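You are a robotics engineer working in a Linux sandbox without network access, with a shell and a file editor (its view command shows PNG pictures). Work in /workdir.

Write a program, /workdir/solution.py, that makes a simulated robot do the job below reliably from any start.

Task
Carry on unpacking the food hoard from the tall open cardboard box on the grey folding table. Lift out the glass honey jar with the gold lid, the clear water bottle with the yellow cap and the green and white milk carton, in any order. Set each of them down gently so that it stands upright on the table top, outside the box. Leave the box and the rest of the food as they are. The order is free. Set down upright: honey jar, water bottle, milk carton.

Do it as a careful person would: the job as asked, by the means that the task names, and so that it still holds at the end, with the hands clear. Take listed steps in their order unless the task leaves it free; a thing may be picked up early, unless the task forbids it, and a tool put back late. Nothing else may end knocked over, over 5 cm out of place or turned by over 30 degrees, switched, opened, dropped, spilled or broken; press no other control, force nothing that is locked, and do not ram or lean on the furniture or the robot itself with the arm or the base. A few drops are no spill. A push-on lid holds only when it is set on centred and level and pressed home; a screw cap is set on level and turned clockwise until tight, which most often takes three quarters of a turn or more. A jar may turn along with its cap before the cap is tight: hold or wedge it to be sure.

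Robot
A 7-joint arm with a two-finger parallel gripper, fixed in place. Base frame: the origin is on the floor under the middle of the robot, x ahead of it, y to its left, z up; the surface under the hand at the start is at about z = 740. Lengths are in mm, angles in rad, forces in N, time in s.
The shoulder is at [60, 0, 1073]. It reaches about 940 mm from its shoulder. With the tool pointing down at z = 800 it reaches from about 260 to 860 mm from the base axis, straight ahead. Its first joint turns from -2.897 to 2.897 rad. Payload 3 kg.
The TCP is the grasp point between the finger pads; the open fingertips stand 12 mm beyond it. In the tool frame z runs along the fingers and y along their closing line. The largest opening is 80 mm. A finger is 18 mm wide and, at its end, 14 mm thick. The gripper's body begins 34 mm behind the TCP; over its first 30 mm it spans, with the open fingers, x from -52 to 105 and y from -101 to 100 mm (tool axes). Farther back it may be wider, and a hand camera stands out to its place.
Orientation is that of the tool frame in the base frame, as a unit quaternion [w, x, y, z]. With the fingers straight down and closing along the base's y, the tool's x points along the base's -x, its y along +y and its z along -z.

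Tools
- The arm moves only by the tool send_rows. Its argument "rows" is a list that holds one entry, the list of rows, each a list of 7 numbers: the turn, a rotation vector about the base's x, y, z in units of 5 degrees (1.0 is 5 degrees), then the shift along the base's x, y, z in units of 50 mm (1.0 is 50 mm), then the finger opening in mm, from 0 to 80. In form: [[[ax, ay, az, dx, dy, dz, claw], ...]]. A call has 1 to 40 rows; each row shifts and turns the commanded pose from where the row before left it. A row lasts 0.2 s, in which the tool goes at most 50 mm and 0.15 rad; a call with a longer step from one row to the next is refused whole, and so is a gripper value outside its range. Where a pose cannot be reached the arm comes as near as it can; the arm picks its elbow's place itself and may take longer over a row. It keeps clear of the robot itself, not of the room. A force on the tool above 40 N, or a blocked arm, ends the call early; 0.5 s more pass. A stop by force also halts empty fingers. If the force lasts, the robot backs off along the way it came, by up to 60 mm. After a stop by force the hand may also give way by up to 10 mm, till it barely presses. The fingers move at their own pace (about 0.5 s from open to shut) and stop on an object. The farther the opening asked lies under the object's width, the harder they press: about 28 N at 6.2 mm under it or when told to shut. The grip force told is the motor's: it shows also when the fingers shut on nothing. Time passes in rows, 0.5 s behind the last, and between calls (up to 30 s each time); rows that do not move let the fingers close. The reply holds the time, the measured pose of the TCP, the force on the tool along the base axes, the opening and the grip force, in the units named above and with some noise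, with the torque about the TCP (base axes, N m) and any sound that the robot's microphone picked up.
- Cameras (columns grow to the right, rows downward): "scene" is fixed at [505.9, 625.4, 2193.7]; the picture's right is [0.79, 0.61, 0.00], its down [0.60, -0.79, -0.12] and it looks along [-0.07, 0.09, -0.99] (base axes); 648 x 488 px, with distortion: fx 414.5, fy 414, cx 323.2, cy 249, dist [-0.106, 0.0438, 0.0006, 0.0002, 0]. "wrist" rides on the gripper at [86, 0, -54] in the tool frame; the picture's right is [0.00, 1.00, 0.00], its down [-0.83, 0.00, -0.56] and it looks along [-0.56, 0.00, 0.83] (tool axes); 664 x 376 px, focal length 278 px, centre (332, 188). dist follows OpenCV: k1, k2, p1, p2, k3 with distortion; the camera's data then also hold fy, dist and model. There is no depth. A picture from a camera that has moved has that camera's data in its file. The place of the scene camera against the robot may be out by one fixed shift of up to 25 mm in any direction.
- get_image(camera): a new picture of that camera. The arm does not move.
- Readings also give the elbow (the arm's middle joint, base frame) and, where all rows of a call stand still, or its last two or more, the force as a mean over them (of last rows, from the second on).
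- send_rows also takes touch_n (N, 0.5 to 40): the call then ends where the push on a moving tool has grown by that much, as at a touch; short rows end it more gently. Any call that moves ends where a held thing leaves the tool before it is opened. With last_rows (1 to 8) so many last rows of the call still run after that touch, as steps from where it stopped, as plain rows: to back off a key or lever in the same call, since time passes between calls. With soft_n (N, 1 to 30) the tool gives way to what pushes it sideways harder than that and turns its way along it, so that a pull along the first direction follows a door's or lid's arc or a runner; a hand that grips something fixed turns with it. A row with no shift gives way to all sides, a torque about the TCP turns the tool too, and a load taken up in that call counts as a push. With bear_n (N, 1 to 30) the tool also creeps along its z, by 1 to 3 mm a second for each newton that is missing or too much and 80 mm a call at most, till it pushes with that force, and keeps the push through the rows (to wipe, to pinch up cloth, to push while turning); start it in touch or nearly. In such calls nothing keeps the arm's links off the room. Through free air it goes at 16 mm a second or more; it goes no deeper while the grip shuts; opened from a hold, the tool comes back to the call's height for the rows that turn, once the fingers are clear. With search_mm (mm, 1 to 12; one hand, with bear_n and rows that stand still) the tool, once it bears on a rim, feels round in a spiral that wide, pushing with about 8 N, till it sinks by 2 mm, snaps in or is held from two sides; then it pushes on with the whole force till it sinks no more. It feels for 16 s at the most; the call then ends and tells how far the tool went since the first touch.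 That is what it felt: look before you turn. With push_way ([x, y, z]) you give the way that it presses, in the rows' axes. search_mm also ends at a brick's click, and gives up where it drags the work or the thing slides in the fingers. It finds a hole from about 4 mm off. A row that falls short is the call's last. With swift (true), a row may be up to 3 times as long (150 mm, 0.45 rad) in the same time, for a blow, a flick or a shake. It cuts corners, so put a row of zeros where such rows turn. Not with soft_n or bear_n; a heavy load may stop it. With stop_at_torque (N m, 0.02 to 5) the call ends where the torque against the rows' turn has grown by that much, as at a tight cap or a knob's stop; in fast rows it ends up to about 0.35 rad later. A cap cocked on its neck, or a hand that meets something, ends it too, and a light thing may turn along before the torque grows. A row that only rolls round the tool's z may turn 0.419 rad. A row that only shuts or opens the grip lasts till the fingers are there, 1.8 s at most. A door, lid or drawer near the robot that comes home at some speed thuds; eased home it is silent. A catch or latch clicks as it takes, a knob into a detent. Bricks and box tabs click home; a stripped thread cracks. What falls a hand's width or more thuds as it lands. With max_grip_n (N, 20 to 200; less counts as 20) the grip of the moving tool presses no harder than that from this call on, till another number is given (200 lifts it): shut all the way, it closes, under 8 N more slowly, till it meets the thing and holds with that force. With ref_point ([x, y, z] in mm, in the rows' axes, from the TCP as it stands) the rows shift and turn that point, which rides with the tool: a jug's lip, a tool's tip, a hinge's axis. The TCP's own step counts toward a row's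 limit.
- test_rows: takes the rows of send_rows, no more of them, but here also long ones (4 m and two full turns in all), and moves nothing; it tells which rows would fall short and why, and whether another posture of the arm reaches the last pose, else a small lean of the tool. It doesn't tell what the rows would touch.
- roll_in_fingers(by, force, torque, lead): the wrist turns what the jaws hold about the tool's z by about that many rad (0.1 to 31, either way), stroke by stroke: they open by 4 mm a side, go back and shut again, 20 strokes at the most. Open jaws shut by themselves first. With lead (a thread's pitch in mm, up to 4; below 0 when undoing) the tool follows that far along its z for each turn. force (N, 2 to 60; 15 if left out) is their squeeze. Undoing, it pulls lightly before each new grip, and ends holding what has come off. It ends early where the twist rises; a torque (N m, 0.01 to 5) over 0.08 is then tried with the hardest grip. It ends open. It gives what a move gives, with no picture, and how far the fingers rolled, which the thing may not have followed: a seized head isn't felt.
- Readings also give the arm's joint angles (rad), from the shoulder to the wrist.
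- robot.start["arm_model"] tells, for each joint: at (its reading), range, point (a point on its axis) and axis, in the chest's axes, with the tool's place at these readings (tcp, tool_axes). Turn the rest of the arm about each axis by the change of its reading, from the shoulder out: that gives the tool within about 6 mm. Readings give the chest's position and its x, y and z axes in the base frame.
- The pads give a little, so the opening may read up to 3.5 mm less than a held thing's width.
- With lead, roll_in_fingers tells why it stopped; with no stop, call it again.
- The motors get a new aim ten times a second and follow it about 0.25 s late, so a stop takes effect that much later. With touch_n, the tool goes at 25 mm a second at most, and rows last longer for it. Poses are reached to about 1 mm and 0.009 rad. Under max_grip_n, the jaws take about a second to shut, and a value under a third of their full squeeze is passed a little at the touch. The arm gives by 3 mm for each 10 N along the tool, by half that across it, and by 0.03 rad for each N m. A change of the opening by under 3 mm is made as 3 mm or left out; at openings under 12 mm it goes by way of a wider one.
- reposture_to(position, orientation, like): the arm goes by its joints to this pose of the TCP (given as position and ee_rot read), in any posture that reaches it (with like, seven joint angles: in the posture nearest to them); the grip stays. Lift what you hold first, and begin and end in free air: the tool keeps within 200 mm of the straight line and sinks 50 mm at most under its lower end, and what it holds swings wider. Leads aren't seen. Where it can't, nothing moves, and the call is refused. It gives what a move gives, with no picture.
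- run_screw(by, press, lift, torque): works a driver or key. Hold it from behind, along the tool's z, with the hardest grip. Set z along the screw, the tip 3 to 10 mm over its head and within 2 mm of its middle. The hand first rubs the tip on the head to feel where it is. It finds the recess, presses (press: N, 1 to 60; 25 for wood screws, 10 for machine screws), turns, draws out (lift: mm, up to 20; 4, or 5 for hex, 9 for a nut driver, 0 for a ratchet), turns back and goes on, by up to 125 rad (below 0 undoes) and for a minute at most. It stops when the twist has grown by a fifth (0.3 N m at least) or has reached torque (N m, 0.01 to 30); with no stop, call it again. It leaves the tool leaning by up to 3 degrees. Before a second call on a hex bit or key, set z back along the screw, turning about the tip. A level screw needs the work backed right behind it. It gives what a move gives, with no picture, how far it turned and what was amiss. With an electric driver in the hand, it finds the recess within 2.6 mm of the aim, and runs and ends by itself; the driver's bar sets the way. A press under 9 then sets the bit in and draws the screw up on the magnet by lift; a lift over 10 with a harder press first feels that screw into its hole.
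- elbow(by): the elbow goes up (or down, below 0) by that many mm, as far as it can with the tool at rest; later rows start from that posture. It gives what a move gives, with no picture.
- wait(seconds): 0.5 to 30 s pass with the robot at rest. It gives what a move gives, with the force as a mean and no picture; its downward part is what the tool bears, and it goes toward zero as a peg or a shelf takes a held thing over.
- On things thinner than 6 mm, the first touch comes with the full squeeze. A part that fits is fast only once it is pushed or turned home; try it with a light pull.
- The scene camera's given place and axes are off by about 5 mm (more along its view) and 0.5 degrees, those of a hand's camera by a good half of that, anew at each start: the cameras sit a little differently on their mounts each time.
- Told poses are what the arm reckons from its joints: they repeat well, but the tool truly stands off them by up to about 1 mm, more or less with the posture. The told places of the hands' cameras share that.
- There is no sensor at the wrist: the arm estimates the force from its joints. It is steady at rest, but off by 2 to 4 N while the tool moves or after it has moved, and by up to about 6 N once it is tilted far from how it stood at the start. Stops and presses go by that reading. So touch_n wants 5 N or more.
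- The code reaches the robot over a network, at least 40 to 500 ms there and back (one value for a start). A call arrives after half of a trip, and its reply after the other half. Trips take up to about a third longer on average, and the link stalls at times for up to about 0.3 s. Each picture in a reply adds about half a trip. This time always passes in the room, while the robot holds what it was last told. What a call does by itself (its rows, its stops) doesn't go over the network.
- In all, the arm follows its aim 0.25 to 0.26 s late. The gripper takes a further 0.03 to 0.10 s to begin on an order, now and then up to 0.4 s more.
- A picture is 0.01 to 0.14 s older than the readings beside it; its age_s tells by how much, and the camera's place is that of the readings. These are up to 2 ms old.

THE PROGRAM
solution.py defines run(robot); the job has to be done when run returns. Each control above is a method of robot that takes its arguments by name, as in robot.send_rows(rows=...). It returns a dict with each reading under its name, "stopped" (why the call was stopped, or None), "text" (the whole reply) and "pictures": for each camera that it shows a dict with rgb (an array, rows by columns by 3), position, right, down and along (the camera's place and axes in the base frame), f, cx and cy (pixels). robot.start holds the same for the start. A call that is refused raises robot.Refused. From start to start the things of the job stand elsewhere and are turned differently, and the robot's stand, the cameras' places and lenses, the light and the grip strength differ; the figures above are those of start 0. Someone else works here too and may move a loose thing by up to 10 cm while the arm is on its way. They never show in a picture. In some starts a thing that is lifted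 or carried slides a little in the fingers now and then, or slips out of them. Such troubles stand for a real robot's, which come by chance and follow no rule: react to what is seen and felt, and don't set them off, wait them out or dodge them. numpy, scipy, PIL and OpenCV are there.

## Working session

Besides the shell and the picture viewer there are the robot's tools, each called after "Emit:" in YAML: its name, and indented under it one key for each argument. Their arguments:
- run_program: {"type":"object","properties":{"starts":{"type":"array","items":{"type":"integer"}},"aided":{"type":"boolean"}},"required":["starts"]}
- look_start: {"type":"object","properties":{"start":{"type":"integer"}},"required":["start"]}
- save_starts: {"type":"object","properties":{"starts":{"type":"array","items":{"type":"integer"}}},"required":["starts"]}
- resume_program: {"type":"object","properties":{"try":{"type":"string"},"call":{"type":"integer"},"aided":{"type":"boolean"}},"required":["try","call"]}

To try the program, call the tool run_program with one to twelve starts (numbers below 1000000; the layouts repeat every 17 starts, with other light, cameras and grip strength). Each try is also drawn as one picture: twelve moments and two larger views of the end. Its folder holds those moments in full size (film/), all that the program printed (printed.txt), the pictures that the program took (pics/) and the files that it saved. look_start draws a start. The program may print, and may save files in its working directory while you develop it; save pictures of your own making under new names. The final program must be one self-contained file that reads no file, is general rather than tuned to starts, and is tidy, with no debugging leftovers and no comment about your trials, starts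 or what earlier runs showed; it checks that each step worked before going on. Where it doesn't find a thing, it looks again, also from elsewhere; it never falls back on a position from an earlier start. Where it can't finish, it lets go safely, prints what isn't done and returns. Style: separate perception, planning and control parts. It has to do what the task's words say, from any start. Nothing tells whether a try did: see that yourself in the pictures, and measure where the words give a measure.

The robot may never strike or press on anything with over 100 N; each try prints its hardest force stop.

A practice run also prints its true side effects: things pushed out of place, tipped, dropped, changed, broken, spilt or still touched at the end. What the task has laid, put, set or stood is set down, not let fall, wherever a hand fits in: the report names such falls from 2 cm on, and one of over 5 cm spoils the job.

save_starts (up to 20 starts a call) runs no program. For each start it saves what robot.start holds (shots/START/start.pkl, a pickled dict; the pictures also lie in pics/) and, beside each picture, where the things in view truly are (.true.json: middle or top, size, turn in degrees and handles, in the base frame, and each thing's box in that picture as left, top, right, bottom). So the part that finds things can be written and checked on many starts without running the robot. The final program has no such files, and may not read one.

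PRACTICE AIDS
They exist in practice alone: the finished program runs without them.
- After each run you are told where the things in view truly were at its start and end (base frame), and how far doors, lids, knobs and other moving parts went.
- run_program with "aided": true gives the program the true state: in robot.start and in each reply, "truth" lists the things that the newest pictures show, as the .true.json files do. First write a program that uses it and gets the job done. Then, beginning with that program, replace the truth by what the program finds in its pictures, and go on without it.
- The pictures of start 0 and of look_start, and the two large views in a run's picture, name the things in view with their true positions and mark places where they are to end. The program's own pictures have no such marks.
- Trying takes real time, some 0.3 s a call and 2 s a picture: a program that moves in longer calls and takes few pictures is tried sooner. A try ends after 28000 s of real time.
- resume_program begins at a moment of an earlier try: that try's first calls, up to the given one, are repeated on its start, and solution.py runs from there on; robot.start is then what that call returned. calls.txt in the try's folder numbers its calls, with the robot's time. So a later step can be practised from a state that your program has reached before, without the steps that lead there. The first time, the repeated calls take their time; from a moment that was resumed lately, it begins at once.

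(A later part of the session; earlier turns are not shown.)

```bash
cd /workdir; cat dev/src/30_hand.py dev/src/40_main.py; cat dev/devtail.py; cat dev/brief.sh
```

```text
# ======================================================================================
# Control
# ======================================================================================

class Hand:
    """Moves the gripper along poses and keeps the last reading."""

    ROW_TURN, ROW_SHIFT, ROW_TIME, MOST_ROWS = np.radians(5.0), 50.0, 0.2, 40
    MOST_MISS = 8.0
    SWEEP = 330.0        # a turn by one rad takes as long as a shift by this much

    def __init__(self, robot, arm):
        self.robot, self.arm = robot, arm
        self.reading = robot.start
        self.claw = FULL_OPENING
        self._aim, self._aim_turn = self.position, self.rotation

    @property
    def position(self):
        return np.array(self.reading["position"], float)

    @property
    def rotation(self):
        w, x, y, z = self.reading["ee_rot"]
        return Rotation.from_quat([x, y, z, w])

    @property
    def opening(self):
        return self.reading["opening"]

    @property
    def is_holding(self):
        return self.claw == 0 and self.opening > 12.0

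    @property
    def pose(self):
        """The commanded pose, with the heading counted the way the last joint is wound."""
        x, y, z = self._aim_turn.as_matrix().T
        wound = self.arm.bearing(self._aim) - np.pi - self.reading["joint angles"][6]
        heading = wound + wrap(np.arctan2(y[0], -y[1]) - wound)
        return np.array([*self._aim, heading, np.arctan2(x[2], -z[2])])

    def _rows(self, poses):
        turns = Rotation.concatenate([self._aim_turn, Rotation.from_matrix(tool_axes(poses))])
        shifts = np.diff(np.vstack([self._aim, poses[:, :3]]), axis=0)
        steps = (turns[1:] * turns[:-1].inv()).as_rotvec()
        return np.column_stack([steps / self.ROW_TURN, shifts / self.ROW_SHIFT, np.full(len(poses), self.claw)]).tolist()

    def _timed(self, waypoints, speed):
        """One pose a row along the waypoints, easing in and out."""
        points = np.array([self.pose, *waypoints])
        legs = np.diff(points, axis=0)
        lengths = np.maximum(np.linalg.norm(legs[:, :3], axis=1), self.SWEEP * np.linalg.norm(legs[:, 3:], axis=1))
        marks = np.concatenate([[0.0], np.cumsum(lengths + 1e-6)])
        count = int(np.ceil(marks[-1] / (speed * self.ROW_TIME))) + 2
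        pace = np.minimum(np.minimum(np.arange(1, count + 1), np.arange(count, 0, -1)), 3.0) if count > 4 else np.ones(count)
        along = marks[-1] * np.cumsum(pace) / pace.sum()
        return np.column_stack([np.interp(along, marks, column) for column in points.T])

    def move(self, *waypoints, speed=200.0, touch=None):
        """Goes through the waypoints; returns why it stopped early, or None."""
        poses = self._timed(waypoints, speed)
        options = {"touch_n": touch} if touch else {}
        for first in range(0, len(poses), self.MOST_ROWS):
            part = poses[first:first + self.MOST_ROWS]
            self.reading = self.robot.send_rows(rows=[self._rows(part)], **options)
            if self.reading["stopped"] or np.linalg.norm(self.position - part[-1, :3]) > self.MOST_MISS:
                self._aim, self._aim_turn = self.position, self.rotation
                return self.reading["stopped"] or "the arm fell short"
            self._aim, self._aim_turn = part[-1, :3], Rotation.from_matrix(tool_axes(part[-1]))
            self._follow_reading()
        return None

    def repose(self, pose):
        """Goes to a pose by the joints, ending with the elbow straight up; returns whether it got there."""
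        turn, joints = Rotation.from_matrix(tool_axes(pose)), self.reading["joint angles"]
        bearing = self.arm.bearing(pose)
        like = [bearing, joints[1], 0.0, joints[3], 0.0, joints[5], bearing - np.pi - pose[3]]
        try:
            self.reading = self.robot.reposture_to(position=pose[:3].tolist(), orientation=np.roll(turn.as_quat(), 1).tolist(),
                                                   like=[float(angle) for angle in like])
        except self.robot.Refused:
            return False
        self._aim, self._aim_turn = self.position, self.rotation
        return not self.reading["stopped"]

    def _follow_reading(self):
        """Lets the reckoned aim drift toward the readings, so that errors do not add up."""
        self._aim = self._aim + 0.4 * (self.position - self._aim)
        self._aim_turn = Rotation.from_rotvec(0.4 * (self.rotation * self._aim_turn.inv()).as_rotvec()) * self._aim_turn

    def grip(self, opening):
        self.claw = opening
        self.reading = self.robot.send_rows(rows=[[[0, 0, 0, 0, 0, 0, opening]] * 3])

    def weight(self):
        """What the hand bears, at rest."""
        self.reading = self.robot.wait(seconds=0.5)
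        return -self.reading["wrist_force"][2]

    def picture(self, camera):
        return self.robot.get_image(camera=camera)["pictures"][camera]



@dataclass(frozen=True)
class Scene:
    box: Box
    table: TableMap
    waiting: list        # things that stand in the box
    standing: list       # things that stand upright on the table
    clutter: list

    def others(self, thing):
        return [other for other in self.waiting + self.standing if other.kind is not thing.kind] + self.clutter


class Surveyor:
    """Takes the cameras round and tells where the box, the things and the free table are."""

    HIGH, LOW = TABLE_Z + 640.0, TABLE_Z + 540.0      # heights of the hand's camera
    CLEAR_Z = TABLE_Z + 450.0                         # the empty hand is above everything from here on
    LEAST_MATCH = 0.45

    def __init__(self, hand):
        self.hand, self.camera, self.viewpoints = hand, WristCamera(), ViewPlanner(hand.arm)
        self.box, self.room_views, self.table_spots, self.last_places = None, [], [], {}

    def view(self):
        """A view of the hand's camera from where it is."""
        sight = (self.hand.picture("wrist"), self.hand.position, self.hand.rotation, self.hand.opening)
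        if self.hand.claw == FULL_OPENING:
            self.camera.calibrate(*sight)
        return self.camera.view(*sight)

    def go_over(self, spot, height):
        goal, start = self.viewpoints.pose_over(spot, height), self.hand.pose
        raised = shifted(start, max(self.CLEAR_Z - start[2], 0.0) * UP)
        while not self.hand.arm.reaches(raised)[0] and np.linalg.norm(raised[:2] - start[:2]) < 100:
            raised = shifted(raised, -20.0 * heading_vector(self.hand.arm.bearing(raised)))
        if start[2] < self.CLEAR_Z - 10.0 or self.hand.claw != FULL_OPENING:
            self.hand.claw = FULL_OPENING
            self.hand.move(raised)
        if not all(self.hand.repose(pose) for pose in self.viewpoints.swing(raised, goal, 1.0)):
            self.hand.move(*self.viewpoints.swing(self.hand.pose, goal, 0.15))

    def _look(self, spot, height):
        self.go_over(spot, height)
        return self.view()

    def _nearest_first(self, spots):
        bearings = [self.hand.arm.bearing(spot) for spot in spots]
        here = self.hand.arm.bearing(self.hand.position)
        order = np.argsort(bearings)
        return [spots[index] for index in (order if len(spots) == 0 or here < np.mean(bearings) else order[::-1])]

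    def _box_guesses(self):
        """Rough places of the box: the last one, then from the room's camera, then from a sweep of the hand."""
        if self.box is not None:
            yield self.box
        shoulder = self.hand.arm.shoulder
        bearing = self.hand.arm.bearing(self.hand.position)
        for turn in (0.0, 0.9, -0.9, 1.8, -1.8):
            if turn:
                view = self._look(shoulder + 600.0 * heading_vector(np.clip(bearing + turn, -2.6, 2.6)), self.HIGH)
                box, match = match_box(view, Grid(view.position, 450.0, 8.0))
                if match > self.LEAST_MATCH:
                    yield box
            self.room_views.append(View(self.hand.picture("scene")))
            box, match = match_box(self.room_views[-1], Grid(shoulder, 1100.0, 12.0))
            if match > self.LEAST_MATCH:
                yield box

    def _box_views(self, box, sideways=0.0):
        out, side = heading_vector([box.lid_heading, box.lid_heading + np.pi / 2])
        spots = [box.centre + along * side + sideways * out for along in (-90.0, 90.0)]
        return [self._look(spot, self.LOW) for spot in self._nearest_first(spots)]

    def _survey_box(self):
        """Finds the box; returns views into it, or None."""
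        for guess in self._box_guesses():
            overview = self._look(guess.centre + 50.0 * heading_vector(guess.lid_heading), self.HIGH)
            rough, match = match_box(overview, Grid(guess.centre, 400.0, 8.0))
            if match > self.LEAST_MATCH:
                views = [overview, *self._box_views(rough)]
                box = refine_box(rough, views)
                if box is not None:
                    self.box = box
                    return views
        return None

    def _in_box(self, kind, views):
        rim = self.box.centre[2]
        thing = find_thing(kind, views, Grid(self.box.centre, 200.0, 3.0), rim + np.arange(-30.0, 70.0, 8.0))
        return thing if thing is not None and self.box.holds(thing.top) else None

    def _table_views(self, spots, height):
        views = [self._look(spot, height) for spot in self._nearest_first(spots)]
        for view in views:
            view.hide(self.box.corners(0.0))
        return views

    def _on_table(self, kind, views, around, half_size):
        top = TABLE_Z + kind.height
        thing = find_thing(kind, views, Grid(around, half_size, 4.0), [top]) if views else None
        return thing if thing is not None and abs(thing.top[2] - top) < 15.0 else None

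    def _look_again(self, kind):
        """Seeks a thing from close by where it was last had, then from other places over the box."""
        place = self.last_places.get(kind)
        if place is not None and not self.box.holds(place):
            aside = 50.0 * heading_vector(self.hand.arm.bearing(place) + np.pi / 2)
            thing = self._on_table(kind, self._table_views([place - aside, place + aside], self.LOW), place, 250.0)
            if thing is not None:
                return thing
        return self._in_box(kind, self._box_views(self.box, -50.0) + self._box_views(self.box, 50.0))

    def survey(self):
        """The scene as it is now, or None if the box is not found."""
        if self.box is None and self._survey_box() is None:
            return None
        if not self.table_spots:
            self.room_views.append(View(self.hand.picture("scene")))
            self.table_spots = self.viewpoints.table_spots(TableMap(self.room_views, self.box.centre))
        table_views = self._table_views(self.table_spots, self.HIGH)
        box_views = self._survey_box()
        if box_views is None:
            return None
        things = [self._in_box(kind, box_views) or self._on_table(kind, table_views, self.box.centre, 900.0)
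                  or self._look_again(kind) for kind in KINDS]
        things = [thing for thing in things if thing is not None]
        self.last_places.update({thing.kind: thing.top for thing in things})
        return Scene(self.box, TableMap(table_views, self.box.centre),
                     [thing for thing in things if self.box.holds(thing.top)],
                     [thing for thing in things if not self.box.holds(thing.top)],
                     find_lamp(table_views + self.room_views[:1], self.box.centre))

    def still_there(self, thing):
        """Whether the hand's camera, from where it is, sees the thing in its place."""
        seen, support = FINDERS[thing.kind].refine(thing, [self.view()], (4.0, 2.0, 1.5), z_stiffness=5.0)
        return support > 0.4 and np.linalg.norm(seen.top - thing.top) < 4.0


class Unpacker:
    """Looks, plans and moves one thing, round by round, until all stand on the table."""

    MOST_ROUNDS, MOST_EASINGS = 12, 3
    GRIP_TOUCH, TABLE_TOUCH, LIFT_TOUCH = 6.0, 7.0, 16.0
    MOST_SLIDE = 32.0    # a touch this far above the table is no longer the table

    def __init__(self, robot):
        arm = ArmModel(robot.start)
        self.hand = Hand(robot, arm)
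        self.surveyor, self.planner = Surveyor(self.hand), TransferPlanner(arm)
        self.easings, self.done = 0, set()

    def unpack(self):
        for rounds_left in range(self.MOST_ROUNDS, -1, -1):
            scene = self.surveyor.survey()
            if scene is None:
                return
            self.done = {thing.kind for thing in scene.standing}
            if not scene.waiting or rounds_left == 0:
                return
            transfers = self.planner.sequence(scene.waiting, scene.box, scene.standing + scene.clutter, scene.table)
            if not transfers:
                return
            self._handle(transfers[0], scene)

    def _handle(self, transfer, scene):
        grasp, kind = transfer.grasp, transfer.grasp.thing.kind
        shift = self.planner.grasping.easing(grasp, scene.box, scene.others(grasp.thing))
        grasp = self._take(grasp, transfer.route[0])
        if grasp is None:
            print(f"The {kind.name} was not gripped; looking again.")
        elif shift is not None and self.easings < self.MOST_EASINGS:
            self.easings += 1
            self._ease(grasp, shift)
        elif not (self._lift(grasp, transfer.route[0]) and self._deliver(grasp, transfer, scene)):
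            print(f"The {kind.name} did not get to its place; looking again.")
            if self.hand.is_holding:
                self.hand.move(shifted(grasp.pose, (self.hand.pose[2] - grasp.pose[2]) * UP), speed=100)
                self._lower(grasp.pose)
        self._let_go(transfer.grasp.opening)

    def _take(self, grasp, lifted):
        """Comes down on the thing and shuts the fingers; returns the grasp as it came out, or None."""
        hand, hover = self.hand, shifted(grasp.pose, HOVER * UP)
        hand.claw = grasp.opening
        above = shifted(hover, min(50.0, lifted[2] - hover[2]) * UP)
        if hand.move(above, hover) or not self.surveyor.still_there(grasp.thing):
            return None
        if hand.move(shifted(grasp.pose, 48.0 * UP), speed=100):
            return None
        if hand.move(shifted(grasp.pose, -5.0 * grasp.stops_at_rim * UP), speed=14, touch=self.GRIP_TOUCH):
            hand.move(shifted(hand.pose, 1.0 * UP))
        kind = grasp.thing.kind
        if hand.position[2] - grasp.pose[2] + grasp.shortfall > kind.grip_depths[0] - kind.grip_depths[1] + 2.0:
            return None
        hand.grip(0.0)
        return replace(grasp, pose=hand.pose) if -14.0 < hand.opening - kind.grip_width < 1.0 else None

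    def _ease(self, grasp, shift):
        """Sets the thing a little off the wall, so that a finger fits in beside it."""
        raised = shifted(grasp.pose, 6.0 * UP)
        if not self.hand.move(raised, speed=20, touch=self.LIFT_TOUCH):
            self.hand.move(shifted(raised, shift), speed=15, touch=self.GRIP_TOUCH)
        self.hand.move(shifted(self.hand.pose, (grasp.pose[2] - self.hand.pose[2]) * UP), speed=10, touch=self.TABLE_TOUCH)

    def _lift(self, grasp, lifted):
        hand = self.hand
        stopped = hand.move(shifted(grasp.pose, 12.0 * UP), speed=25, touch=self.LIFT_TOUCH) or hand.move(lifted, speed=100)
        return not stopped and hand.is_holding

    def _deliver(self, grasp, transfer, scene):
        """Carries the lifted thing to its place, or to another one if that is not free, and lowers it."""
        start, others = transfer.route[0], scene.others(grasp.thing)

        def transfers():
            yield transfer
            places, gaps = self.planner.places(grasp, start, scene.box, scene.table)
            apart = np.linalg.norm(places[:, :2] - transfer.place[:2], axis=1) > 100.0
            yield from itertools.islice(self.planner.transfers(grasp, start, places[apart], gaps[apart], scene.box, others), 2)

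        for option in transfers():
            place = np.array([*option.place[:2], TABLE_Z + grasp.hang, *option.place[3:]])
            stopped = self.hand.move(*option.route[1:], speed=150)
            if not stopped and self._lower(place) and self.hand.position[2] - place[2] < self.MOST_SLIDE:
                self.surveyor.last_places[grasp.thing.kind] = grasp.carried_to(place).top
                return True
            if not self.hand.is_holding:
                return False
            height = option.route[1][2]
            self.hand.move(self.planner.above(self.hand.pose[None], height)[0], option.route[1], start, speed=120)
        return False

    def _lower(self, pose):
        """Lowers the held thing until something bears it; returns whether that came about."""
        hand = self.hand
        for _ in range(5):
            before = hand.position[2]
            hand.move(shifted(pose, -15.0 * UP), speed=12, touch=self.TABLE_TOUCH)
            if not hand.is_holding:
                return False
            if hand.position[2] < pose[2] + 4.0 or hand.position[2] > before - 1.5:
                return True
        return False

    def _let_go(self, opening):
        """Opens the fingers and takes them up off the thing."""
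        self.hand.grip(opening)
        self.hand.move(shifted(self.hand.pose, HOVER * UP), speed=100)

    def finish(self):
        """Sets down what the hand may still hold, and says what is not done."""
        if self.hand.is_holding:
            self._lower(np.array([*self.hand.pose[:2], TABLE_Z + 70.0, *self.hand.pose[3:]]))
            self._let_go(FULL_OPENING)
        missing = [kind.name for kind in KINDS if kind not in self.done]
        if missing:
            print("Not done: not seen upright on the table: " + ", ".join(missing) + ".")
        else:
            print("Done: the honey jar, the water bottle and the milk carton stand on the table.")


def run(robot):
    unpacker = Unpacker(robot)
    try:
        unpacker.unpack()
    except robot.Refused as refusal:
        print(f"The robot refused a move: {refusal}")
    unpacker.finish()


# ---- development only ----
import pickle, time as _time, traceback, sys as _sys
_NAMES = {'honey jar': 'jar', 'water bottle': 'bot', 'long life milk carton': 'car'}
class _Spy:
    def __init__(s, robot):
        s._r = robot; s.start = robot.start; s.Refused = robot.Refused; s.log = []; s.last = robot.start; s.f = open('log.txt', 'w'); s.n = 0
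    def say(s, *a): s.f.write(' '.join(str(x) for x in a) + '\n'); s.f.flush()
    def _who(s):
        f = _sys._getframe(2); out = []
        while f:
            if f.f_code.co_name.startswith('_') and f.f_code.co_name not in ('_look',) or f.f_code.co_name in ('still_there', 'finish'): out.append(f.f_code.co_name)
            if f.f_code.co_name in ('unpack', 'run'): break
            f = f.f_back
        return '/'.join(o.strip('_') for o in out[::-1] if o != '_handle')
    def _note(s, kind, r, who):
        s.n += 1
        if kind != 'pic': s.last = r
        if 'survey' in who or 'views' in who:
            if not r.get('stopped'): return
        rel = ''
        for t in r.get('truth', []) or []:
            if t['name'] in _NAMES and 'position' in r and np.linalg.norm(np.array(t['centre'][:2]) - r['position'][:2]) < 40:
                rel += ' %s rel %s foot %d tilt %s' % (_NAMES[t['name']], np.round(np.array(t['centre']) - r['position']).astype(int), t['foot_top_z'][0], t['tilt'])
        snd = [l for l in r.get('text', '').split('\n') if 'sound' in l.lower() or 'heard' in l.lower()]
        if kind != 'pic': s.say(' ', s.n, who, kind, 't%.0f' % r['time_s'], r['position'], 'o', r['opening'], 'g', r['gripper_force'], 'F', r['wrist_force'], 'q3 %.1f' % r['joint angles'][2], rel, (r.get('stopped') or '')[:70], *snd)
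    def send_rows(s, **k): r = s._r.send_rows(**k); s._note('rows', r, s._who()); return r
    def reposture_to(s, **k):
        try: r = s._r.reposture_to(**k)
        except s.Refused as e: s.say('REFUSED', e); raise
        s._note('repose', r, s._who()); return r
    def wait(s, **k): r = s._r.wait(**k); s._note('wait', r, s._who()); return r
    def get_image(s, camera):
        r = s._r.get_image(camera=camera); who = s._who(); s._note('pic', r, who)
        pic = dict(r['pictures'][camera]); pic['rgb'] = cv2.imencode('.png', pic['rgb'])[1]
        s.log.append(dict(tag=who, n=s.n, cam=camera, pic=pic, truth=r.get('truth'), position=s.last['position'], ee_rot=s.last['ee_rot'], opening=s.last['opening'], joints=s.last['joint angles']))
        return r
    def __getattr__(s, n): return getattr(s._r, n)
_run = run
def run(robot):
    np.set_printoptions(suppress=True, precision=1, linewidth=200)
    spy = _Spy(robot); known = {}
    survey, handle, there = Surveyor.survey, Unpacker._handle, Surveyor.still_there
    def _survey(self):
        sc = survey(self)
        for e in spy.log:
            for t in e['truth'] or []: known[t['name']] = t
        def err(t):
            k = known.get({JAR: 'honey jar', BOTTLE: 'water bottle', CARTON: 'long life milk carton'}[t.kind])
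            return '%s %s' % (t.kind.name.split()[1][:3], t.top if k is None else t.top - [*k['centre'][:2], k['foot_top_z'][0] + t.kind.height])
        spy.say('SURVEY t%.0f' % spy.last['time_s'], None if sc is None else ('in', [err(t) for t in sc.waiting], 'out', [err(t) for t in sc.standing], len(self.table_spots), 'lamp', len(sc.clutter)))
        return sc
    def _handle(self, T, sc):
        g = T.grasp
        spy.say('HANDLE', g.thing.kind.name, g.pose[:3], 'h', round(np.degrees(g.pose[3] - self.hand.arm.bearing(g.pose))), 'lean', round(np.degrees(g.pose[4])), 'open', g.opening, 'short', g.shortfall, 'rim', g.stops_at_rim, 'place', T.place[:3], 'merit', round(T.merit))
        return handle(self, T, sc)
    def still_there(self, thing):
        ok = there(self, thing)
        if not ok: spy.say('  NOT THERE')
        return ok
    Surveyor.survey, Unpacker._handle, Surveyor.still_there = _survey, _handle, still_there
    try: _run(spy)
    except Exception: spy.say(traceback.format_exc()); raise
    finally:
        Surveyor.survey, Unpacker._handle, Surveyor.still_there = survey, handle, there
        spy.say('END t', spy.last['time_s']); pickle.dump(spy.log, open('log.pkl', 'wb'))
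#!/bin/bash
# condensed logs
for d in "$@"; do echo "== $d"; grep -E "^SURVEY|^HANDLE|NOT THERE|left the tool|heard|fell short|REFUSED|Traceback|Error|blocked|above 40|END" $d/log.txt | sed -E 's/stopped in row [0-9]+: //; s/; the commanded pose is//' | cut -c1-190; done
```

Emit:
run_program:
  starts: [3,8,13,2,4,6]
  aided: true

```text
start 3: the program ran to its end; ended at 190 s after 96 calls; force stops 0; side effects: none; picture: runs/013_start3/film.png
truly, at the start (base frame, mm): honey jar middle [225.0, -812.0, 1011.0], turned 0.0 degrees; folding table top [160.0, -955.0, 740.0], turned 0.0 degrees; water bottle middle [205.0, -695.0, 960.0], turned 0.0 degrees; long life milk carton middle [245.0, -627.0, 955.0], turned 0.0 degrees
truly, at the end (base frame, mm): honey jar middle [-330.0, -720.0, 788.0], turned -42.0 degrees; folding table top [160.0, -955.0, 740.0], turned 0.0 degrees; water bottle middle [-30.0, -759.0, 846.0], turned -19.0 degrees; long life milk carton middle [30.0, -658.0, 841.0], turned -2.0 degrees; locking tongue middle [132.0, -736.0, 1017.0], turned to -6.0 degrees (shut 0.0, open 60.0); locking tab middle [144.0, -736.0, 1001.0], turned to -0.1 degrees (shut 0.0, open 90.0); cardboard box lid middle [372.0, -743.0, 1028.0], turned to 180.8 degrees (shut 0.0, open 180.0); tuck flap middle [445.0, -750.0, 1046.0], turned to 3.0 degrees (shut 0.0, open 90.0); can of kidney beans middle [218.0, -814.0, 908.0], turned 110.0 degrees; tall cardboard box middle [230.0, -738.0, 885.0], turned 0.0 degrees; lid middle [30.0, -658.0, 941.0], turned -2.0 degrees; lid middle [-30.0, -759.0, 950.0], turned -19.0 degrees; trail meal pouch middle [230.0, -756.0, 838.0], turned 0.0 degrees; can of kidney beans middle [218.0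, -814.0, 798.0], turned 40.0 degrees; can of tomatoes middle [204.0, -696.0, 798.0], turned 0.0 degrees; can of tomatoes middle [245.0, -627.0, 798.0], turned 0.0 degrees
truly, parts that move: cardboard box lid turns from 0 (shut) to 180 (open) degrees: 180.1 at the start, 180.1 to 180.8 on the way, 180.8 at the end; locking tongue turns from 0 (shut) to 60 (open) degrees: -6 at the start, -6 to -6 on the way, -6 at the end; tuck flap turns from 0 (shut) to 90 (open) degrees: 3 at the start, 3 to 3 on the way, 3 at the end; locking tab turns from 0 (shut) to 90 (open) degrees: -0 at the start, -0.1 to -0 on the way, -0.1 at the end; lamp shade turns from -50 (shut) to 40 (open) degrees: 0 at the start, 0 to 0 on the way, 0 at the end; lamp gooseneck turns from -70 (shut) to 70 (open) degrees: -0 at the start, -0 to -0 on the way, -0 at the end; lamp neck turns from -35 (shut) to 30 (open) degrees: 0.2 at the start, 0.2 to 0.2 on the way, 0.2 at the end
Done: the honey jar, the water bottle and the milk carton stand on the table.

start 8: the program ran to its end; ended at 225 s after 116 calls; force stops 0; side effects: none; picture: runs/013_start8/film.png
truly, at the start (base frame, mm): honey jar middle [438.0, 560.0, 1011.0], turned -135.0 degrees; folding table top [555.0, 774.0, 740.0], turned -135.0 degrees; water bottle middle [534.0, 491.0, 960.0], turned -135.0 degrees; long life milk carton middle [555.0, 414.0, 955.0], turned -135.0 degrees; tuck flap middle [326.0, 360.0, 1047.0], turned to 3.0 degrees (shut 0.0, open 90.0); cardboard box lid middle [383.0, 406.0, 1029.0], turned to 180.1 degrees (shut 0.0, open 180.0); lid middle [438.0, 560.0, 1056.0], turned -135.0 degrees; lid middle [555.0, 414.0, 1054.0], turned -135.0 degrees; lid middle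 [534.0, 491.0, 1063.0], turned -135.0 degrees
truly, at the end (base frame, mm): honey jar middle [147.0, 723.0, 788.0], turned -168.0 degrees; folding table top [555.0, 774.0, 740.0], turned -135.0 degrees; water bottle middle [269.0, 771.0, 846.0], turned -107.0 degrees; long life milk carton middle [87.0, 543.0, 841.0], turned 178.0 degrees; cardboard box lid middle [383.0, 406.0, 1028.0], turned to 180.4 degrees (shut 0.0, open 180.0); locking tongue middle [558.0, 571.0, 1017.0], turned to -6.0 degrees (shut 0.0, open 60.0); locking tab middle [549.0, 562.0, 1001.0], turned to -0.1 degrees (shut 0.0, open 90.0); tuck flap middle [326.0, 359.0, 1046.0], turned to 3.0 degrees (shut 0.0, open 90.0); can of kidney beans middle [441.0, 565.0, 908.0], turned -25.0 degrees; tall cardboard box middle [487.0, 503.0, 885.0], turned -135.0 degrees; trail meal pouch middle [474.0, 516.0, 838.0], turned -135.0 degrees; can of tomatoes middle [555.0, 414.0, 798.0], turned -135.0 degrees; can of tomatoes middle [535.0, 492.0, 798.0], turned -135.0 degrees; can of kidney beans middle [441.0, 565.0, 798.0], turned -95.0 degrees
truly, parts that move: tuck flap turns from 0 (shut) to 90 (open) degrees: 3 at the start, 3 to 3 on the way, 3 at the end; cardboard box lid turns from 0 (shut) to 180 (open) degrees: 180.1 at the start, 180.1 to 180.4 on the way, 180.4 at the end; locking tongue turns from 0 (shut) to 60 (open) degrees: -6 at the start, -6 to -6 on the way, -6 at the end; locking tab turns from 0 (shut) to 90 (open) degrees: -0 at the start, -0.1 to -0 on the way, -0.1 at the end
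Done: the honey jar, the water bottle and the milk carton stand on the table.

start 13: the program ran to its end; ended at 497 s after 221 calls; force stops 0; side effects: none; picture: runs/013_start13/film.png
truly, at the start (base frame, mm): honey jar middle [501.0, 448.0, 1011.0], turned -135.0 degrees; folding table top [590.0, 739.0, 740.0], turned -135.0 degrees; water bottle middle [598.0, 380.0, 960.0], turned -135.0 degrees; long life milk carton middle [619.0, 303.0, 955.0], turned -135.0 degrees; lid middle [501.0, 448.0, 1056.0], turned -135.0 degrees; tuck flap middle [390.0, 248.0, 1047.0], turned to 3.0 degrees (shut 0.0, open 90.0); cardboard box lid middle [447.0, 295.0, 1029.0], turned to 180.1 degrees (shut 0.0, open 180.0); lid middle [598.0, 380.0, 1063.0], turned -135.0 degrees; lid middle [619.0, 303.0, 1054.0], turned -135.0 degrees; locking tongue middle [622.0, 459.0, 1017.0], turned to -6.0 degrees (shut 0.0, open 60.0); locking tab middle [613.0, 450.0, 1001.0], turned to -0.0 degrees (shut 0.0, open 90.0); can of kidney beans middle [505.0, 453.0, 908.0], turned -25.0 degrees
truly, at the end (base frame, mm): honey jar middle [311.0, 713.0, 788.0], turned -93.0 degrees; folding table top [590.0, 739.0, 740.0], turned -135.0 degrees; water bottle middle [451.0, 672.0, 846.0], turned 164.0 degrees; long life milk carton middle [251.0, 549.0, 841.0], turned -109.0 degrees; cardboard box lid middle [447.0, 295.0, 1028.0], turned to 181.0 degrees (shut 0.0, open 180.0); locking tongue middle [622.0, 459.0, 1017.0], turned to -6.0 degrees (shut 0.0, open 60.0); locking tab middle [613.0, 450.0, 1001.0], turned to -0.2 degrees (shut 0.0, open 90.0); tuck flap middle [390.0, 248.0, 1045.0], turned to 3.0 degrees (shut 0.0, open 90.0);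 can of kidney beans middle [505.0, 453.0, 908.0], turned -25.0 degrees; lid middle [451.0, 672.0, 950.0], turned 164.0 degrees; tall cardboard box middle [551.0, 391.0, 885.0], turned -135.0 degrees; lid middle [251.0, 549.0, 941.0], turned -109.0 degrees; trail meal pouch middle [538.0, 404.0, 838.0], turned -135.0 degrees; can of tomatoes middle [598.0, 380.0, 798.0], turned -135.0 degrees; can of tomatoes middle [618.0, 303.0, 798.0], turned -135.0 degrees
truly, parts that move: tuck flap turns from 0 (shut) to 90 (open) degrees: 3 at the start, 3 to 3 on the way, 3 at the end; cardboard box lid turns from 0 (shut) to 180 (open) degrees: 180.1 at the start, 180.1 to 181 on the way, 181 at the end; locking tongue turns from 0 (shut) to 60 (open) degrees: -6 at the start, -6 to -6 on the way, -6 at the end; locking tab turns from 0 (shut) to 90 (open) degrees: -0 at the start, -0.2 to -0 on the way, -0.2 at the end
The honey jar did not get to its place; looking again.
Done: the honey jar, the water bottle and the milk carton stand on the table.

start 2: the program ran to its end; ended at 266 s after 127 calls; force stops 0; side effects: none; picture: runs/013_start2/film.png
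truly, at the start (base frame, mm): honey jar middle [-12.0, 737.0, 1011.0], turned -90.0 degrees; folding table top [-155.0, 890.0, 740.0], turned -90.0 degrees; water bottle middle [105.0, 757.0, 960.0], turned -90.0 degrees; long life milk carton middle [173.0, 717.0, 955.0], turned -90.0 degrees; tuck flap middle [51.0, 517.0, 1047.0], turned to 3.0 degrees (shut 0.0, open 90.0); cardboard box lid middle [58.0, 590.0, 1029.0], turned to 180.1 degrees (shut 0.0, open 180.0); lid middle [173.0, 717.0, 1054.0], turned -90.0 degrees; lid middle [105.0, 757.0, 1063.0], turned -90.0 degrees; lid middle [-12.0, 737.0, 1056.0], turned -90.0 degrees; locking tongue middle [65.0, 830.0, 1017.0], turned to -6.0 degrees (shut 0.0, open 60.0); locking tab middle [65.0, 818.0, 1001.0], turned to -0.0 degrees (shut 0.0, open 90.0); can of kidney beans middle [-13.0, 743.0, 908.0], turned 20.0 degrees
truly, at the end (base frame, mm): honey jar middle [-299.0, 633.0, 788.0], turned -66.0 degrees; folding table top [-155.0, 890.0, 740.0], turned -90.0 degrees; water bottle middle [-278.0, 758.0, 846.0], turned -64.0 degrees; long life milk carton middle [-402.0, 514.0, 841.0], turned -48.0 degrees; cardboard box lid middle [58.0, 590.0, 1028.0], turned to 180.6 degrees (shut 0.0, open 180.0); locking tongue middle [65.0, 830.0, 1017.0], turned to -6.0 degrees (shut 0.0, open 60.0); tuck flap middle [51.0, 517.0, 1046.0], turned to 3.0 degrees (shut 0.0, open 90.0); locking tab middle [65.0, 818.0, 1001.0], turned to -0.1 degrees (shut 0.0, open 90.0); can of kidney beans middle [-14.0, 743.0, 908.0], turned 20.0 degrees; tall cardboard box middle [63.0, 732.0, 885.0], turned -90.0 degrees; lid middle [-278.0, 758.0, 950.0], turned -64.0 degrees; trail meal pouch middle [45.0, 732.0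, 838.0], turned -90.0 degrees; can of kidney beans middle [-13.0, 744.0, 798.0], turned -50.0 degrees; can of tomatoes middle [104.0, 758.0, 798.0], turned -90.0 degrees; can of tomatoes middle [174.0, 717.0, 798.0], turned -90.0 degrees
truly, parts that move: tuck flap turns from 0 (shut) to 90 (open) degrees: 3 at the start, 3 to 3 on the way, 3 at the end; cardboard box lid turns from 0 (shut) to 180 (open) degrees: 180.1 at the start, 180.1 to 180.6 on the way, 180.6 at the end; locking tongue turns from 0 (shut) to 60 (open) degrees: -6 at the start, -6 to -6 on the way, -6 at the end; locking tab turns from 0 (shut) to 90 (open) degrees: -0 at the start, -0.1 to -0 on the way, -0.1 at the end
Done: the honey jar, the water bottle and the milk carton stand on the table.

start 4: the program ran to its end; ended at 230 s after 113 calls; force stops 0; side effects: none; picture: runs/013_start4/film.png
truly, at the start (base frame, mm): honey jar middle [406.0, 592.0, 1011.0], turned -135.0 degrees; folding table top [555.0, 774.0, 740.0], turned -135.0 degrees; water bottle middle [503.0, 523.0, 960.0], turned -135.0 degrees; long life milk carton middle [523.0, 446.0, 955.0], turned -135.0 degrees; tuck flap middle [295.0, 391.0, 1047.0], turned to 3.0 degrees (shut 0.0, open 90.0); cardboard box lid middle [351.0, 438.0, 1029.0], turned to 180.1 degrees (shut 0.0, open 180.0); lid middle [406.0, 592.0, 1056.0], turned -135.0 degrees
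truly, at the end (base frame, mm): honey jar middle [73.0, 675.0, 788.0], turned -121.0 degrees; folding table top [555.0, 774.0, 740.0], turned -135.0 degrees; water bottle middle [193.0, 735.0, 846.0], turned -106.0 degrees; long life milk carton middle [54.0, 515.0, 841.0], turned -179.0 degrees; lid middle [193.0, 735.0, 950.0], turned -106.0 degrees; lid middle [54.0, 515.0, 941.0], turned -179.0 degrees; lid middle [73.0, 675.0, 832.0], turned -121.0 degrees; cardboard box lid middle [351.0, 439.0, 1028.0], turned to 180.6 degrees (shut 0.0, open 180.0); tuck flap middle [294.0, 392.0, 1046.0], turned to 3.0 degrees (shut 0.0, open 90.0); can of kidney beans middle [409.0, 597.0, 908.0], turned -25.0 degrees; locking tongue middle [526.0, 603.0, 1017.0], turned to -6.0 degrees (shut 0.0, open 60.0); locking tab middle [517.0, 594.0, 1001.0], turned to -0.1 degrees (shut 0.0, open 90.0)
truly, parts that move: tuck flap turns from 0 (shut) to 90 (open) degrees: 3 at the start, 3 to 3 on the way, 3 at the end; cardboard box lid turns from 0 (shut) to 180 (open) degrees: 180.1 at the start, 180.1 to 180.6 on the way, 180.6 at the end; locking tongue turns from 0 (shut) to 60 (open) degrees: -6 at the start, -6 to -6 on the way, -6 at the end; locking tab turns from 0 (shut) to 90 (open) degrees: -0 at the start, -0.1 to -0 on the way, -0.1 at the end
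Done: the honey jar, the water bottle and the milk carton stand on the table.

start 6: the program ran to its end; ended at 261 s after 146 calls; force stops 0; side effects: none; picture: runs/013_start6/film.png
truly, at the start (base frame, mm): honey jar middle [613.0, 631.0, 1011.0], turned -135.0 degrees; folding table top [555.0, 774.0, 740.0], turned -135.0 degrees; water bottle middle [710.0, 562.0, 960.0], turned -135.0 degrees; long life milk carton middle [730.0, 485.0, 955.0], turned -135.0 degrees; tuck flap middle [502.0, 430.0, 1047.0], turned to 3.0 degrees (shut 0.0, open 90.0); cardboard box lid middle [558.0, 477.0, 1029.0], turned to 180.1 degrees (shut 0.0, open 180.0); lid middle [730.0, 485.0, 1054.0], turned -135.0 degrees
truly, at the end (base frame, mm): honey jar middle [364.0, 799.0, 788.0], turned -115.0 degrees; folding table top [555.0, 774.0, 740.0], turned -135.0 degrees; water bottle middle [241.0, 713.0, 846.0], turned -101.0 degrees; long life milk carton middle [361.0, 372.0, 841.0], turned -129.0 degrees; cardboard box lid middle [558.0, 477.0, 1028.0], turned to 180.6 degrees (shut 0.0, open 180.0); tuck flap middle [502.0, 430.0, 1046.0], turned to 3.0 degrees (shut 0.0, open 90.0); locking tongue middle [733.0, 641.0, 1017.0], turned to -6.0 degrees (shut 0.0, open 60.0); locking tab middle [725.0, 633.0, 1001.0], turned to -0.1 degrees (shut 0.0, open 90.0); can of kidney beans middle [617.0, 636.0, 908.0], turned -25.0 degrees; tall cardboard box middle [663.0, 573.0, 885.0], turned -135.0 degrees; trail meal pouch middle [650.0, 586.0, 838.0], turned -135.0 degrees; lid middle [361.0, 372.0, 941.0], turned -129.0 degrees; lid middle [241.0, 713.0, 950.0], turned -101.0 degrees; can of tomatoes middle [710.0, 562.0, 798.0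], turned -135.0 degrees; can of tomatoes middle [730.0, 485.0, 798.0], turned -135.0 degrees
truly, parts that move: tuck flap turns from 0 (shut) to 90 (open) degrees: 3 at the start, 3 to 3 on the way, 3 at the end; cardboard box lid turns from 0 (shut) to 180 (open) degrees: 180.1 at the start, 180.1 to 180.6 on the way, 180.6 at the end; locking tongue turns from 0 (shut) to 60 (open) degrees: -6 at the start, -6 to -6 on the way, -6 at the end; locking tab turns from 0 (shut) to 90 (open) degrees: -0 at the start, -0.1 to -0 on the way, -0.1 at the end
The honey jar was not gripped; looking again.
Done: the honey jar, the water bottle and the milk carton stand on the table.
```

```bash
cd /workdir; dev/brief.sh runs/013_start*
```

```text
== runs/013_start13
SURVEY t56 ('in', ['jar [-0.5  1.1  1.4]', 'bot [-0.5  1.1  1.2]', 'car [-0.2  0.1  0.3]'], 'out', [], 4, 'lamp', 0)
HANDLE honey jar [ 500.5  449.1 1036.4] h -15 lean 0 open 80.0 short 0.0 rim False place [310.4 712.4 812. ] merit 48
  36 lift rows t82 [500.4, 448.8, 1122.9] o 0.0 g 20.9 F [-0.9, 0.4, -0.7] q3 0.0  jar rel [   0   -2 -112] foot 963 tilt 0 the held thing left the tool 
SURVEY t126 ('in', ['jar [-1.5  0.7  0.8]', 'bot [-0.4  0.9  0.7]', 'car [-0.1 -0.2 -0. ]'], 'out', [], 4, 'lamp', 0)
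HANDLE honey jar [ 498.5  447.7 1035.8] h -15 lean 0 open 80.0 short 0.0 rim False place [310.4 712.3 812. ] merit 48
SURVEY t206 ('in', ['bot [-0.5  1.2  1. ]', 'car [-0.1 -0.  -0.1]'], 'out', ['jar [-1.2  1.5 -1.5]'], 4, 'lamp', 0)
HANDLE water bottle [ 597.5  381.2 1051. ] h 0 lean 0 open 42.0 short 0.0 rim False place [450.3 672.5 937. ] merit 46
SURVEY t282 ('in', ['car [-0. -0. -0.]'], 'out', ['jar [-1.   1.6 -1.7]', 'bot [-0.2  2.3 -2.3]'], 4, 'lamp', 0)
HANDLE milk carton [ 619.  303. 1044.] h 17 lean 0 open 80.0 short 15.0 rim True place [250.3 552.7 931. ] merit 41
SURVEY t350 ('in', ['car [-0.1  0.6 -0.2]'], 'out', ['jar [-0.3  2.4 -3.7]', 'bot [-1.5  2.1 -0.5]'], 4, 'lamp', 0)
HANDLE milk carton [ 610.9  309.6 1043.8] h 16 lean 0 open 80.0 short 15.0 rim True place [250.4 552.7 931. ] merit 41
SURVEY t420 ('in', ['car [0.2 0.8 0.9]'], 'out', ['jar [-0.6  2.2 -3.1]', 'bot [-1.9  1.9 -0.2]'], 4, 'lamp', 0)
HANDLE milk carton [ 609.2  311.8 1030.9] h 15 lean 0 open 72.0 short 1.0 rim False place [250.4 552.5 917. ] merit 43
SURVEY t496 ('in', [], 'out', ['jar [-0.4  2.3 -4.3]', 'bot [-1.4  2.  -0.9]', 'car [-0.4  1.1 -2. ]'], 4, 'lamp', 0)
END t 496.2
== runs/013_start2
REFUSED it found no way there; nothing moved
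REFUSED it found no way there; nothing moved
SURVEY t39 ('in', ['jar [-1.9 -0.1 -0.8]', 'bot [-1.8  0.1 -0.5]', 'car [ 0.3 -0.2 -1. ]'], 'out', [], 3, 'lamp', 0)
HANDLE water bottle [ 103.1  756.1 1051.4] h 0 lean 20 open 42.0 short 2.0 rim False place [-278.1  751.5  938.8] merit 39
REFUSED it found no way there; nothing moved
REFUSED it found no way there; nothing moved
SURVEY t102 ('in', ['jar [-1.8 -0.2 -0.5]', 'bot [271.3 -12.5 124. ]', 'car [ 0.1 -0.2 -0.6]'], 'out', [], 3, 'lamp', 0)
HANDLE honey jar [ -13.7  736.5 1051.5] h 0 lean 5 open 80.0 short 17.0 rim False place [-298.2  631.3  829. ] merit 22
REFUSED it found no way there; nothing moved
REFUSED it found no way there; nothing moved
SURVEY t159 ('in', ['car [ 0.4 -0.1 -1. ]'], 'out', ['jar [-0.1 -0.5 -4. ]', 'bot [-0.8 -0.9 -2.4]'], 3, 'lamp', 0)
HANDLE milk carton [ 173.4  716.1 1043.9] h 9 lean 15 open 80.0 short 16.0 rim True place [-398.2  511.4  931.9] merit 36
REFUSED it found no way there; nothing moved
REFUSED it found no way there; nothing moved
SURVEY t206 ('in', ['car [-1.  -0.9 -0.4]'], 'out', ['jar [-0.5 -0.6 -3. ]', 'bot [-0.7 -1.  -2.2]'], 3, 'lamp', 0)
HANDLE milk carton [ 158.   715.  1029.5] h 8 lean 20 open 72.0 short 1.0 rim False place [-398.3  511.2  916.8] merit 37
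REFUSED it found no way there; nothing moved
REFUSED it found no way there; nothing moved
SURVEY t265 ('in', [], 'out', ['jar [-0.5 -0.5 -2.8]', 'bot [-0.9 -1.6 -1.6]', 'car [ 0.9 -2.1  1. ]'], 3, 'lamp', 0)
END t 265.2
== runs/013_start3
SURVEY t22 ('in', ['jar [-2.1 -2.   0.9]', 'bot [-2.1 -2.2  1.1]', 'car [-1.6 -0.2  1.2]'], 'out', [], 1, 'lamp', 16)
HANDLE water bottle [ 202.8 -696.7 1051.1] h 0 lean 10 open 55.0 short 0.0 rim False place [ -31.  -758.1  937. ] merit 23
SURVEY t66 ('in', ['jar [-1.9 -1.8  1.5]', 'car [-1.4  0.   1. ]'], 'out', ['bot [-3.3 -2.1 -7.2]'], 1, 'lamp', 16)
HANDLE honey jar [ 222.8 -812.5 1043.2] h 0 lean 25 open 80.0 short 7.0 rim False place [-330.7 -718.1  818.7] merit -3
SURVEY t110 ('in', ['car [-1.8 -0.2  1. ]'], 'out', ['jar [-11.1   1.8 -14.8]', 'bot [ -3.5  -1.6 -10.1]'], 1, 'lamp', 16)
HANDLE milk carton [ 243.2 -627.2 1047. ] h -107 lean 0 open 80.0 short 17.0 rim True place [  29.2 -658.   933. ] merit 8
SURVEY t146 ('in', ['car [-1.7 -0.8  0.6]'], 'out', ['jar [ -9.7   1.  -12.3]', 'bot [-3.2 -1.9 -8.4]'], 1, 'lamp', 16)
HANDLE milk carton [ 243.3 -643.8 1030.6] h -106 lean 0 open 80.0 short 1.0 rim False place [  29.2 -658.6  917. ] merit 9
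SURVEY t190 ('in', [], 'out', ['jar [ -8.8   0.7 -10. ]', 'bot [-3.3 -1.9 -7.8]', 'car [-1.4  2.8 -8.4]'], 1, 'lamp', 16)
END t 189.5
== runs/013_start4
SURVEY t29 ('in', ['jar [-0.7 -0.4  1.5]', 'bot [-1.2  0.6  0.6]', 'car [-0.4 -0.1  0.4]'], 'out', [], 2, 'lamp', 0)
HANDLE honey jar [ 405.3  591.6 1036.5] h 15 lean 0 open 80.0 short 0.0 rim False place [ 74.3 674.6 812. ] merit 48
SURVEY t81 ('in', ['bot [-1.   0.7  0.4]', 'car [-0.2 -0.1  0.3]'], 'out', ['jar [ -1.8  -0.4 -11.6]'], 2, 'lamp', 0)
HANDLE water bottle [ 501.8  523.5 1050.4] h 0 lean 5 open 42.0 short 0.0 rim False place [194.4 734.7 937. ] merit 47
SURVEY t135 ('in', ['car [-0.4 -0.1  0.4]'], 'out', ['jar [ -1.4  -0.1 -12.1]', 'bot [-0.   0.2 -2.1]'], 2, 'lamp', 0)
HANDLE milk carton [ 521.9  445.2 1046.2] h 1 lean 20 open 80.0 short 17.0 rim True place [314.3 814.7 932.8] merit 13
SURVEY t174 ('in', ['car [-0.3  0.3 -0.1]'], 'out', ['jar [ -1.2  -0.3 -10.2]', 'bot [  0.5   1.6 -12.6]'], 2, 'lamp', 0)
HANDLE milk carton [ 509.7  458.3 1029.9] h -1 lean 0 open 80.0 short 1.0 rim False place [ 54.1 515.4 917. ] merit 5
SURVEY t230 ('in', [], 'out', ['jar [ -2.2  -0.2 -15. ]', 'bot [-0.1  0.3 -2.3]', 'car [-3.9 -5.3 -9.8]'], 2, 'lamp', 0)
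END t 229.8
== runs/013_start6
SURVEY t32 ('in', ['jar [-0.1 -0.5 -2.6]', 'bot [ 0.   0.2 -0.8]', 'car [ 1.5 -1.3 -1.3]'], 'out', [], 4, 'lamp', 0)
HANDLE honey jar [ 612.1  629.5 1039.1] h 0 lean 25 open 80.0 short 7.0 rim False place [363.1 792.4 818.7] merit 32
  NOT THERE
SURVEY t61 ('in', ['jar [-0.2 -0.5 -2.6]', 'bot [-0.   0.2 -0.5]', 'car [ 1.4 -1.2 -1.1]'], 'out', [], 4, 'lamp', 0)
HANDLE honey jar [ 612.   629.5 1039.1] h 0 lean 25 open 80.0 short 7.0 rim False place [363.3 792.3 818.7] merit 32
SURVEY t115 ('in', ['bot [-0.   0.  -0.5]', 'car [ 1.4 -1.4 -1.2]'], 'out', ['jar [-0.1 -1.8 -1.9]'], 4, 'lamp', 0)
HANDLE water bottle [ 708.4  560.6 1053.7] h 0 lean 45 open 42.0 short 5.0 rim False place [242.8 712.3 941.1] merit 29
SURVEY t167 ('in', ['car [ 1.4 -1.3 -0.4]'], 'out', ['jar [-0.7 -1.5 -2.7]', 'bot [-0.1 -0.7 -3.3]'], 4, 'lamp', 0)
HANDLE milk carton [ 730.1  482.3 1045.9] h 9 lean 40 open 80.0 short 18.0 rim True place [262.8 532.2 933.3] merit 32
SURVEY t209 ('in', ['car [ 0.9 -0.9 -0.8]'], 'out', ['jar [-0.9 -1.8 -1.5]', 'bot [ 0.1 -0.5 -3.6]'], 4, 'lamp', 0)
HANDLE milk carton [ 718.7  494.9 1031.7] h 8 lean 35 open 80.0 short 4.0 rim False place [362.8 372.2 919.5] merit 31
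SURVEY t261 ('in', [], 'out', ['jar [-0.8 -2.2 -1.3]', 'bot [ 0.1 -0.2 -3.5]', 'car [ 1.2 -2.  -4.5]'], 4, 'lamp', 0)
END t 261.0
== runs/013_start8
SURVEY t29 ('in', ['jar [0.6 0.1 0.1]', 'bot [1.1 0.2 0.6]', 'car [ 0.6 -0.6  0.4]'], 'out', [], 3, 'lamp', 0)
HANDLE honey jar [ 438.6  560.1 1035.1] h -30 lean 0 open 80.0 short 0.0 rim False place [148. 723. 812.] merit 48
SURVEY t83 ('in', ['bot [1.3 0.2 0.4]', 'car [ 1.  -0.6  0.2]'], 'out', ['jar [ 2.6  2.  -6. ]'], 3, 'lamp', 0)
HANDLE water bottle [ 535.1  491.  1050.4] h 0 lean 5 open 42.0 short 0.0 rim False place [288.  762.7 937. ] merit 46
SURVEY t135 ('in', ['car [ 0.8 -0.7  0.2]'], 'out', ['jar [ 1.5  1.9 -5.7]', 'bot [ 1.4  1.  -2.7]'], 3, 'lamp', 0)
HANDLE milk carton [ 555.8  413.3 1043.2] h 5 lean 0 open 80.0 short 14.0 rim True place [ 88.  542.7 930. ] merit 39
SURVEY t175 ('in', ['car [-0.3 -0.7  0.7]'], 'out', ['jar [ 2.1  1.8 -3.9]', 'bot [ 1.6  1.3 -1.6]'], 3, 'lamp', 0)
HANDLE milk carton [ 543.7  425.3 1030.7] h 3 lean 0 open 80.0 short 1.0 rim False place [ 87.8 543.3 917. ] merit 40
SURVEY t225 ('in', [], 'out', ['jar [ 2.1  1.1 -2.9]', 'bot [ 1.8  1.2 -2. ]', 'car [-0.  -0.7 -2.8]'], 3, 'lamp', 0)
END t 225.0
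```

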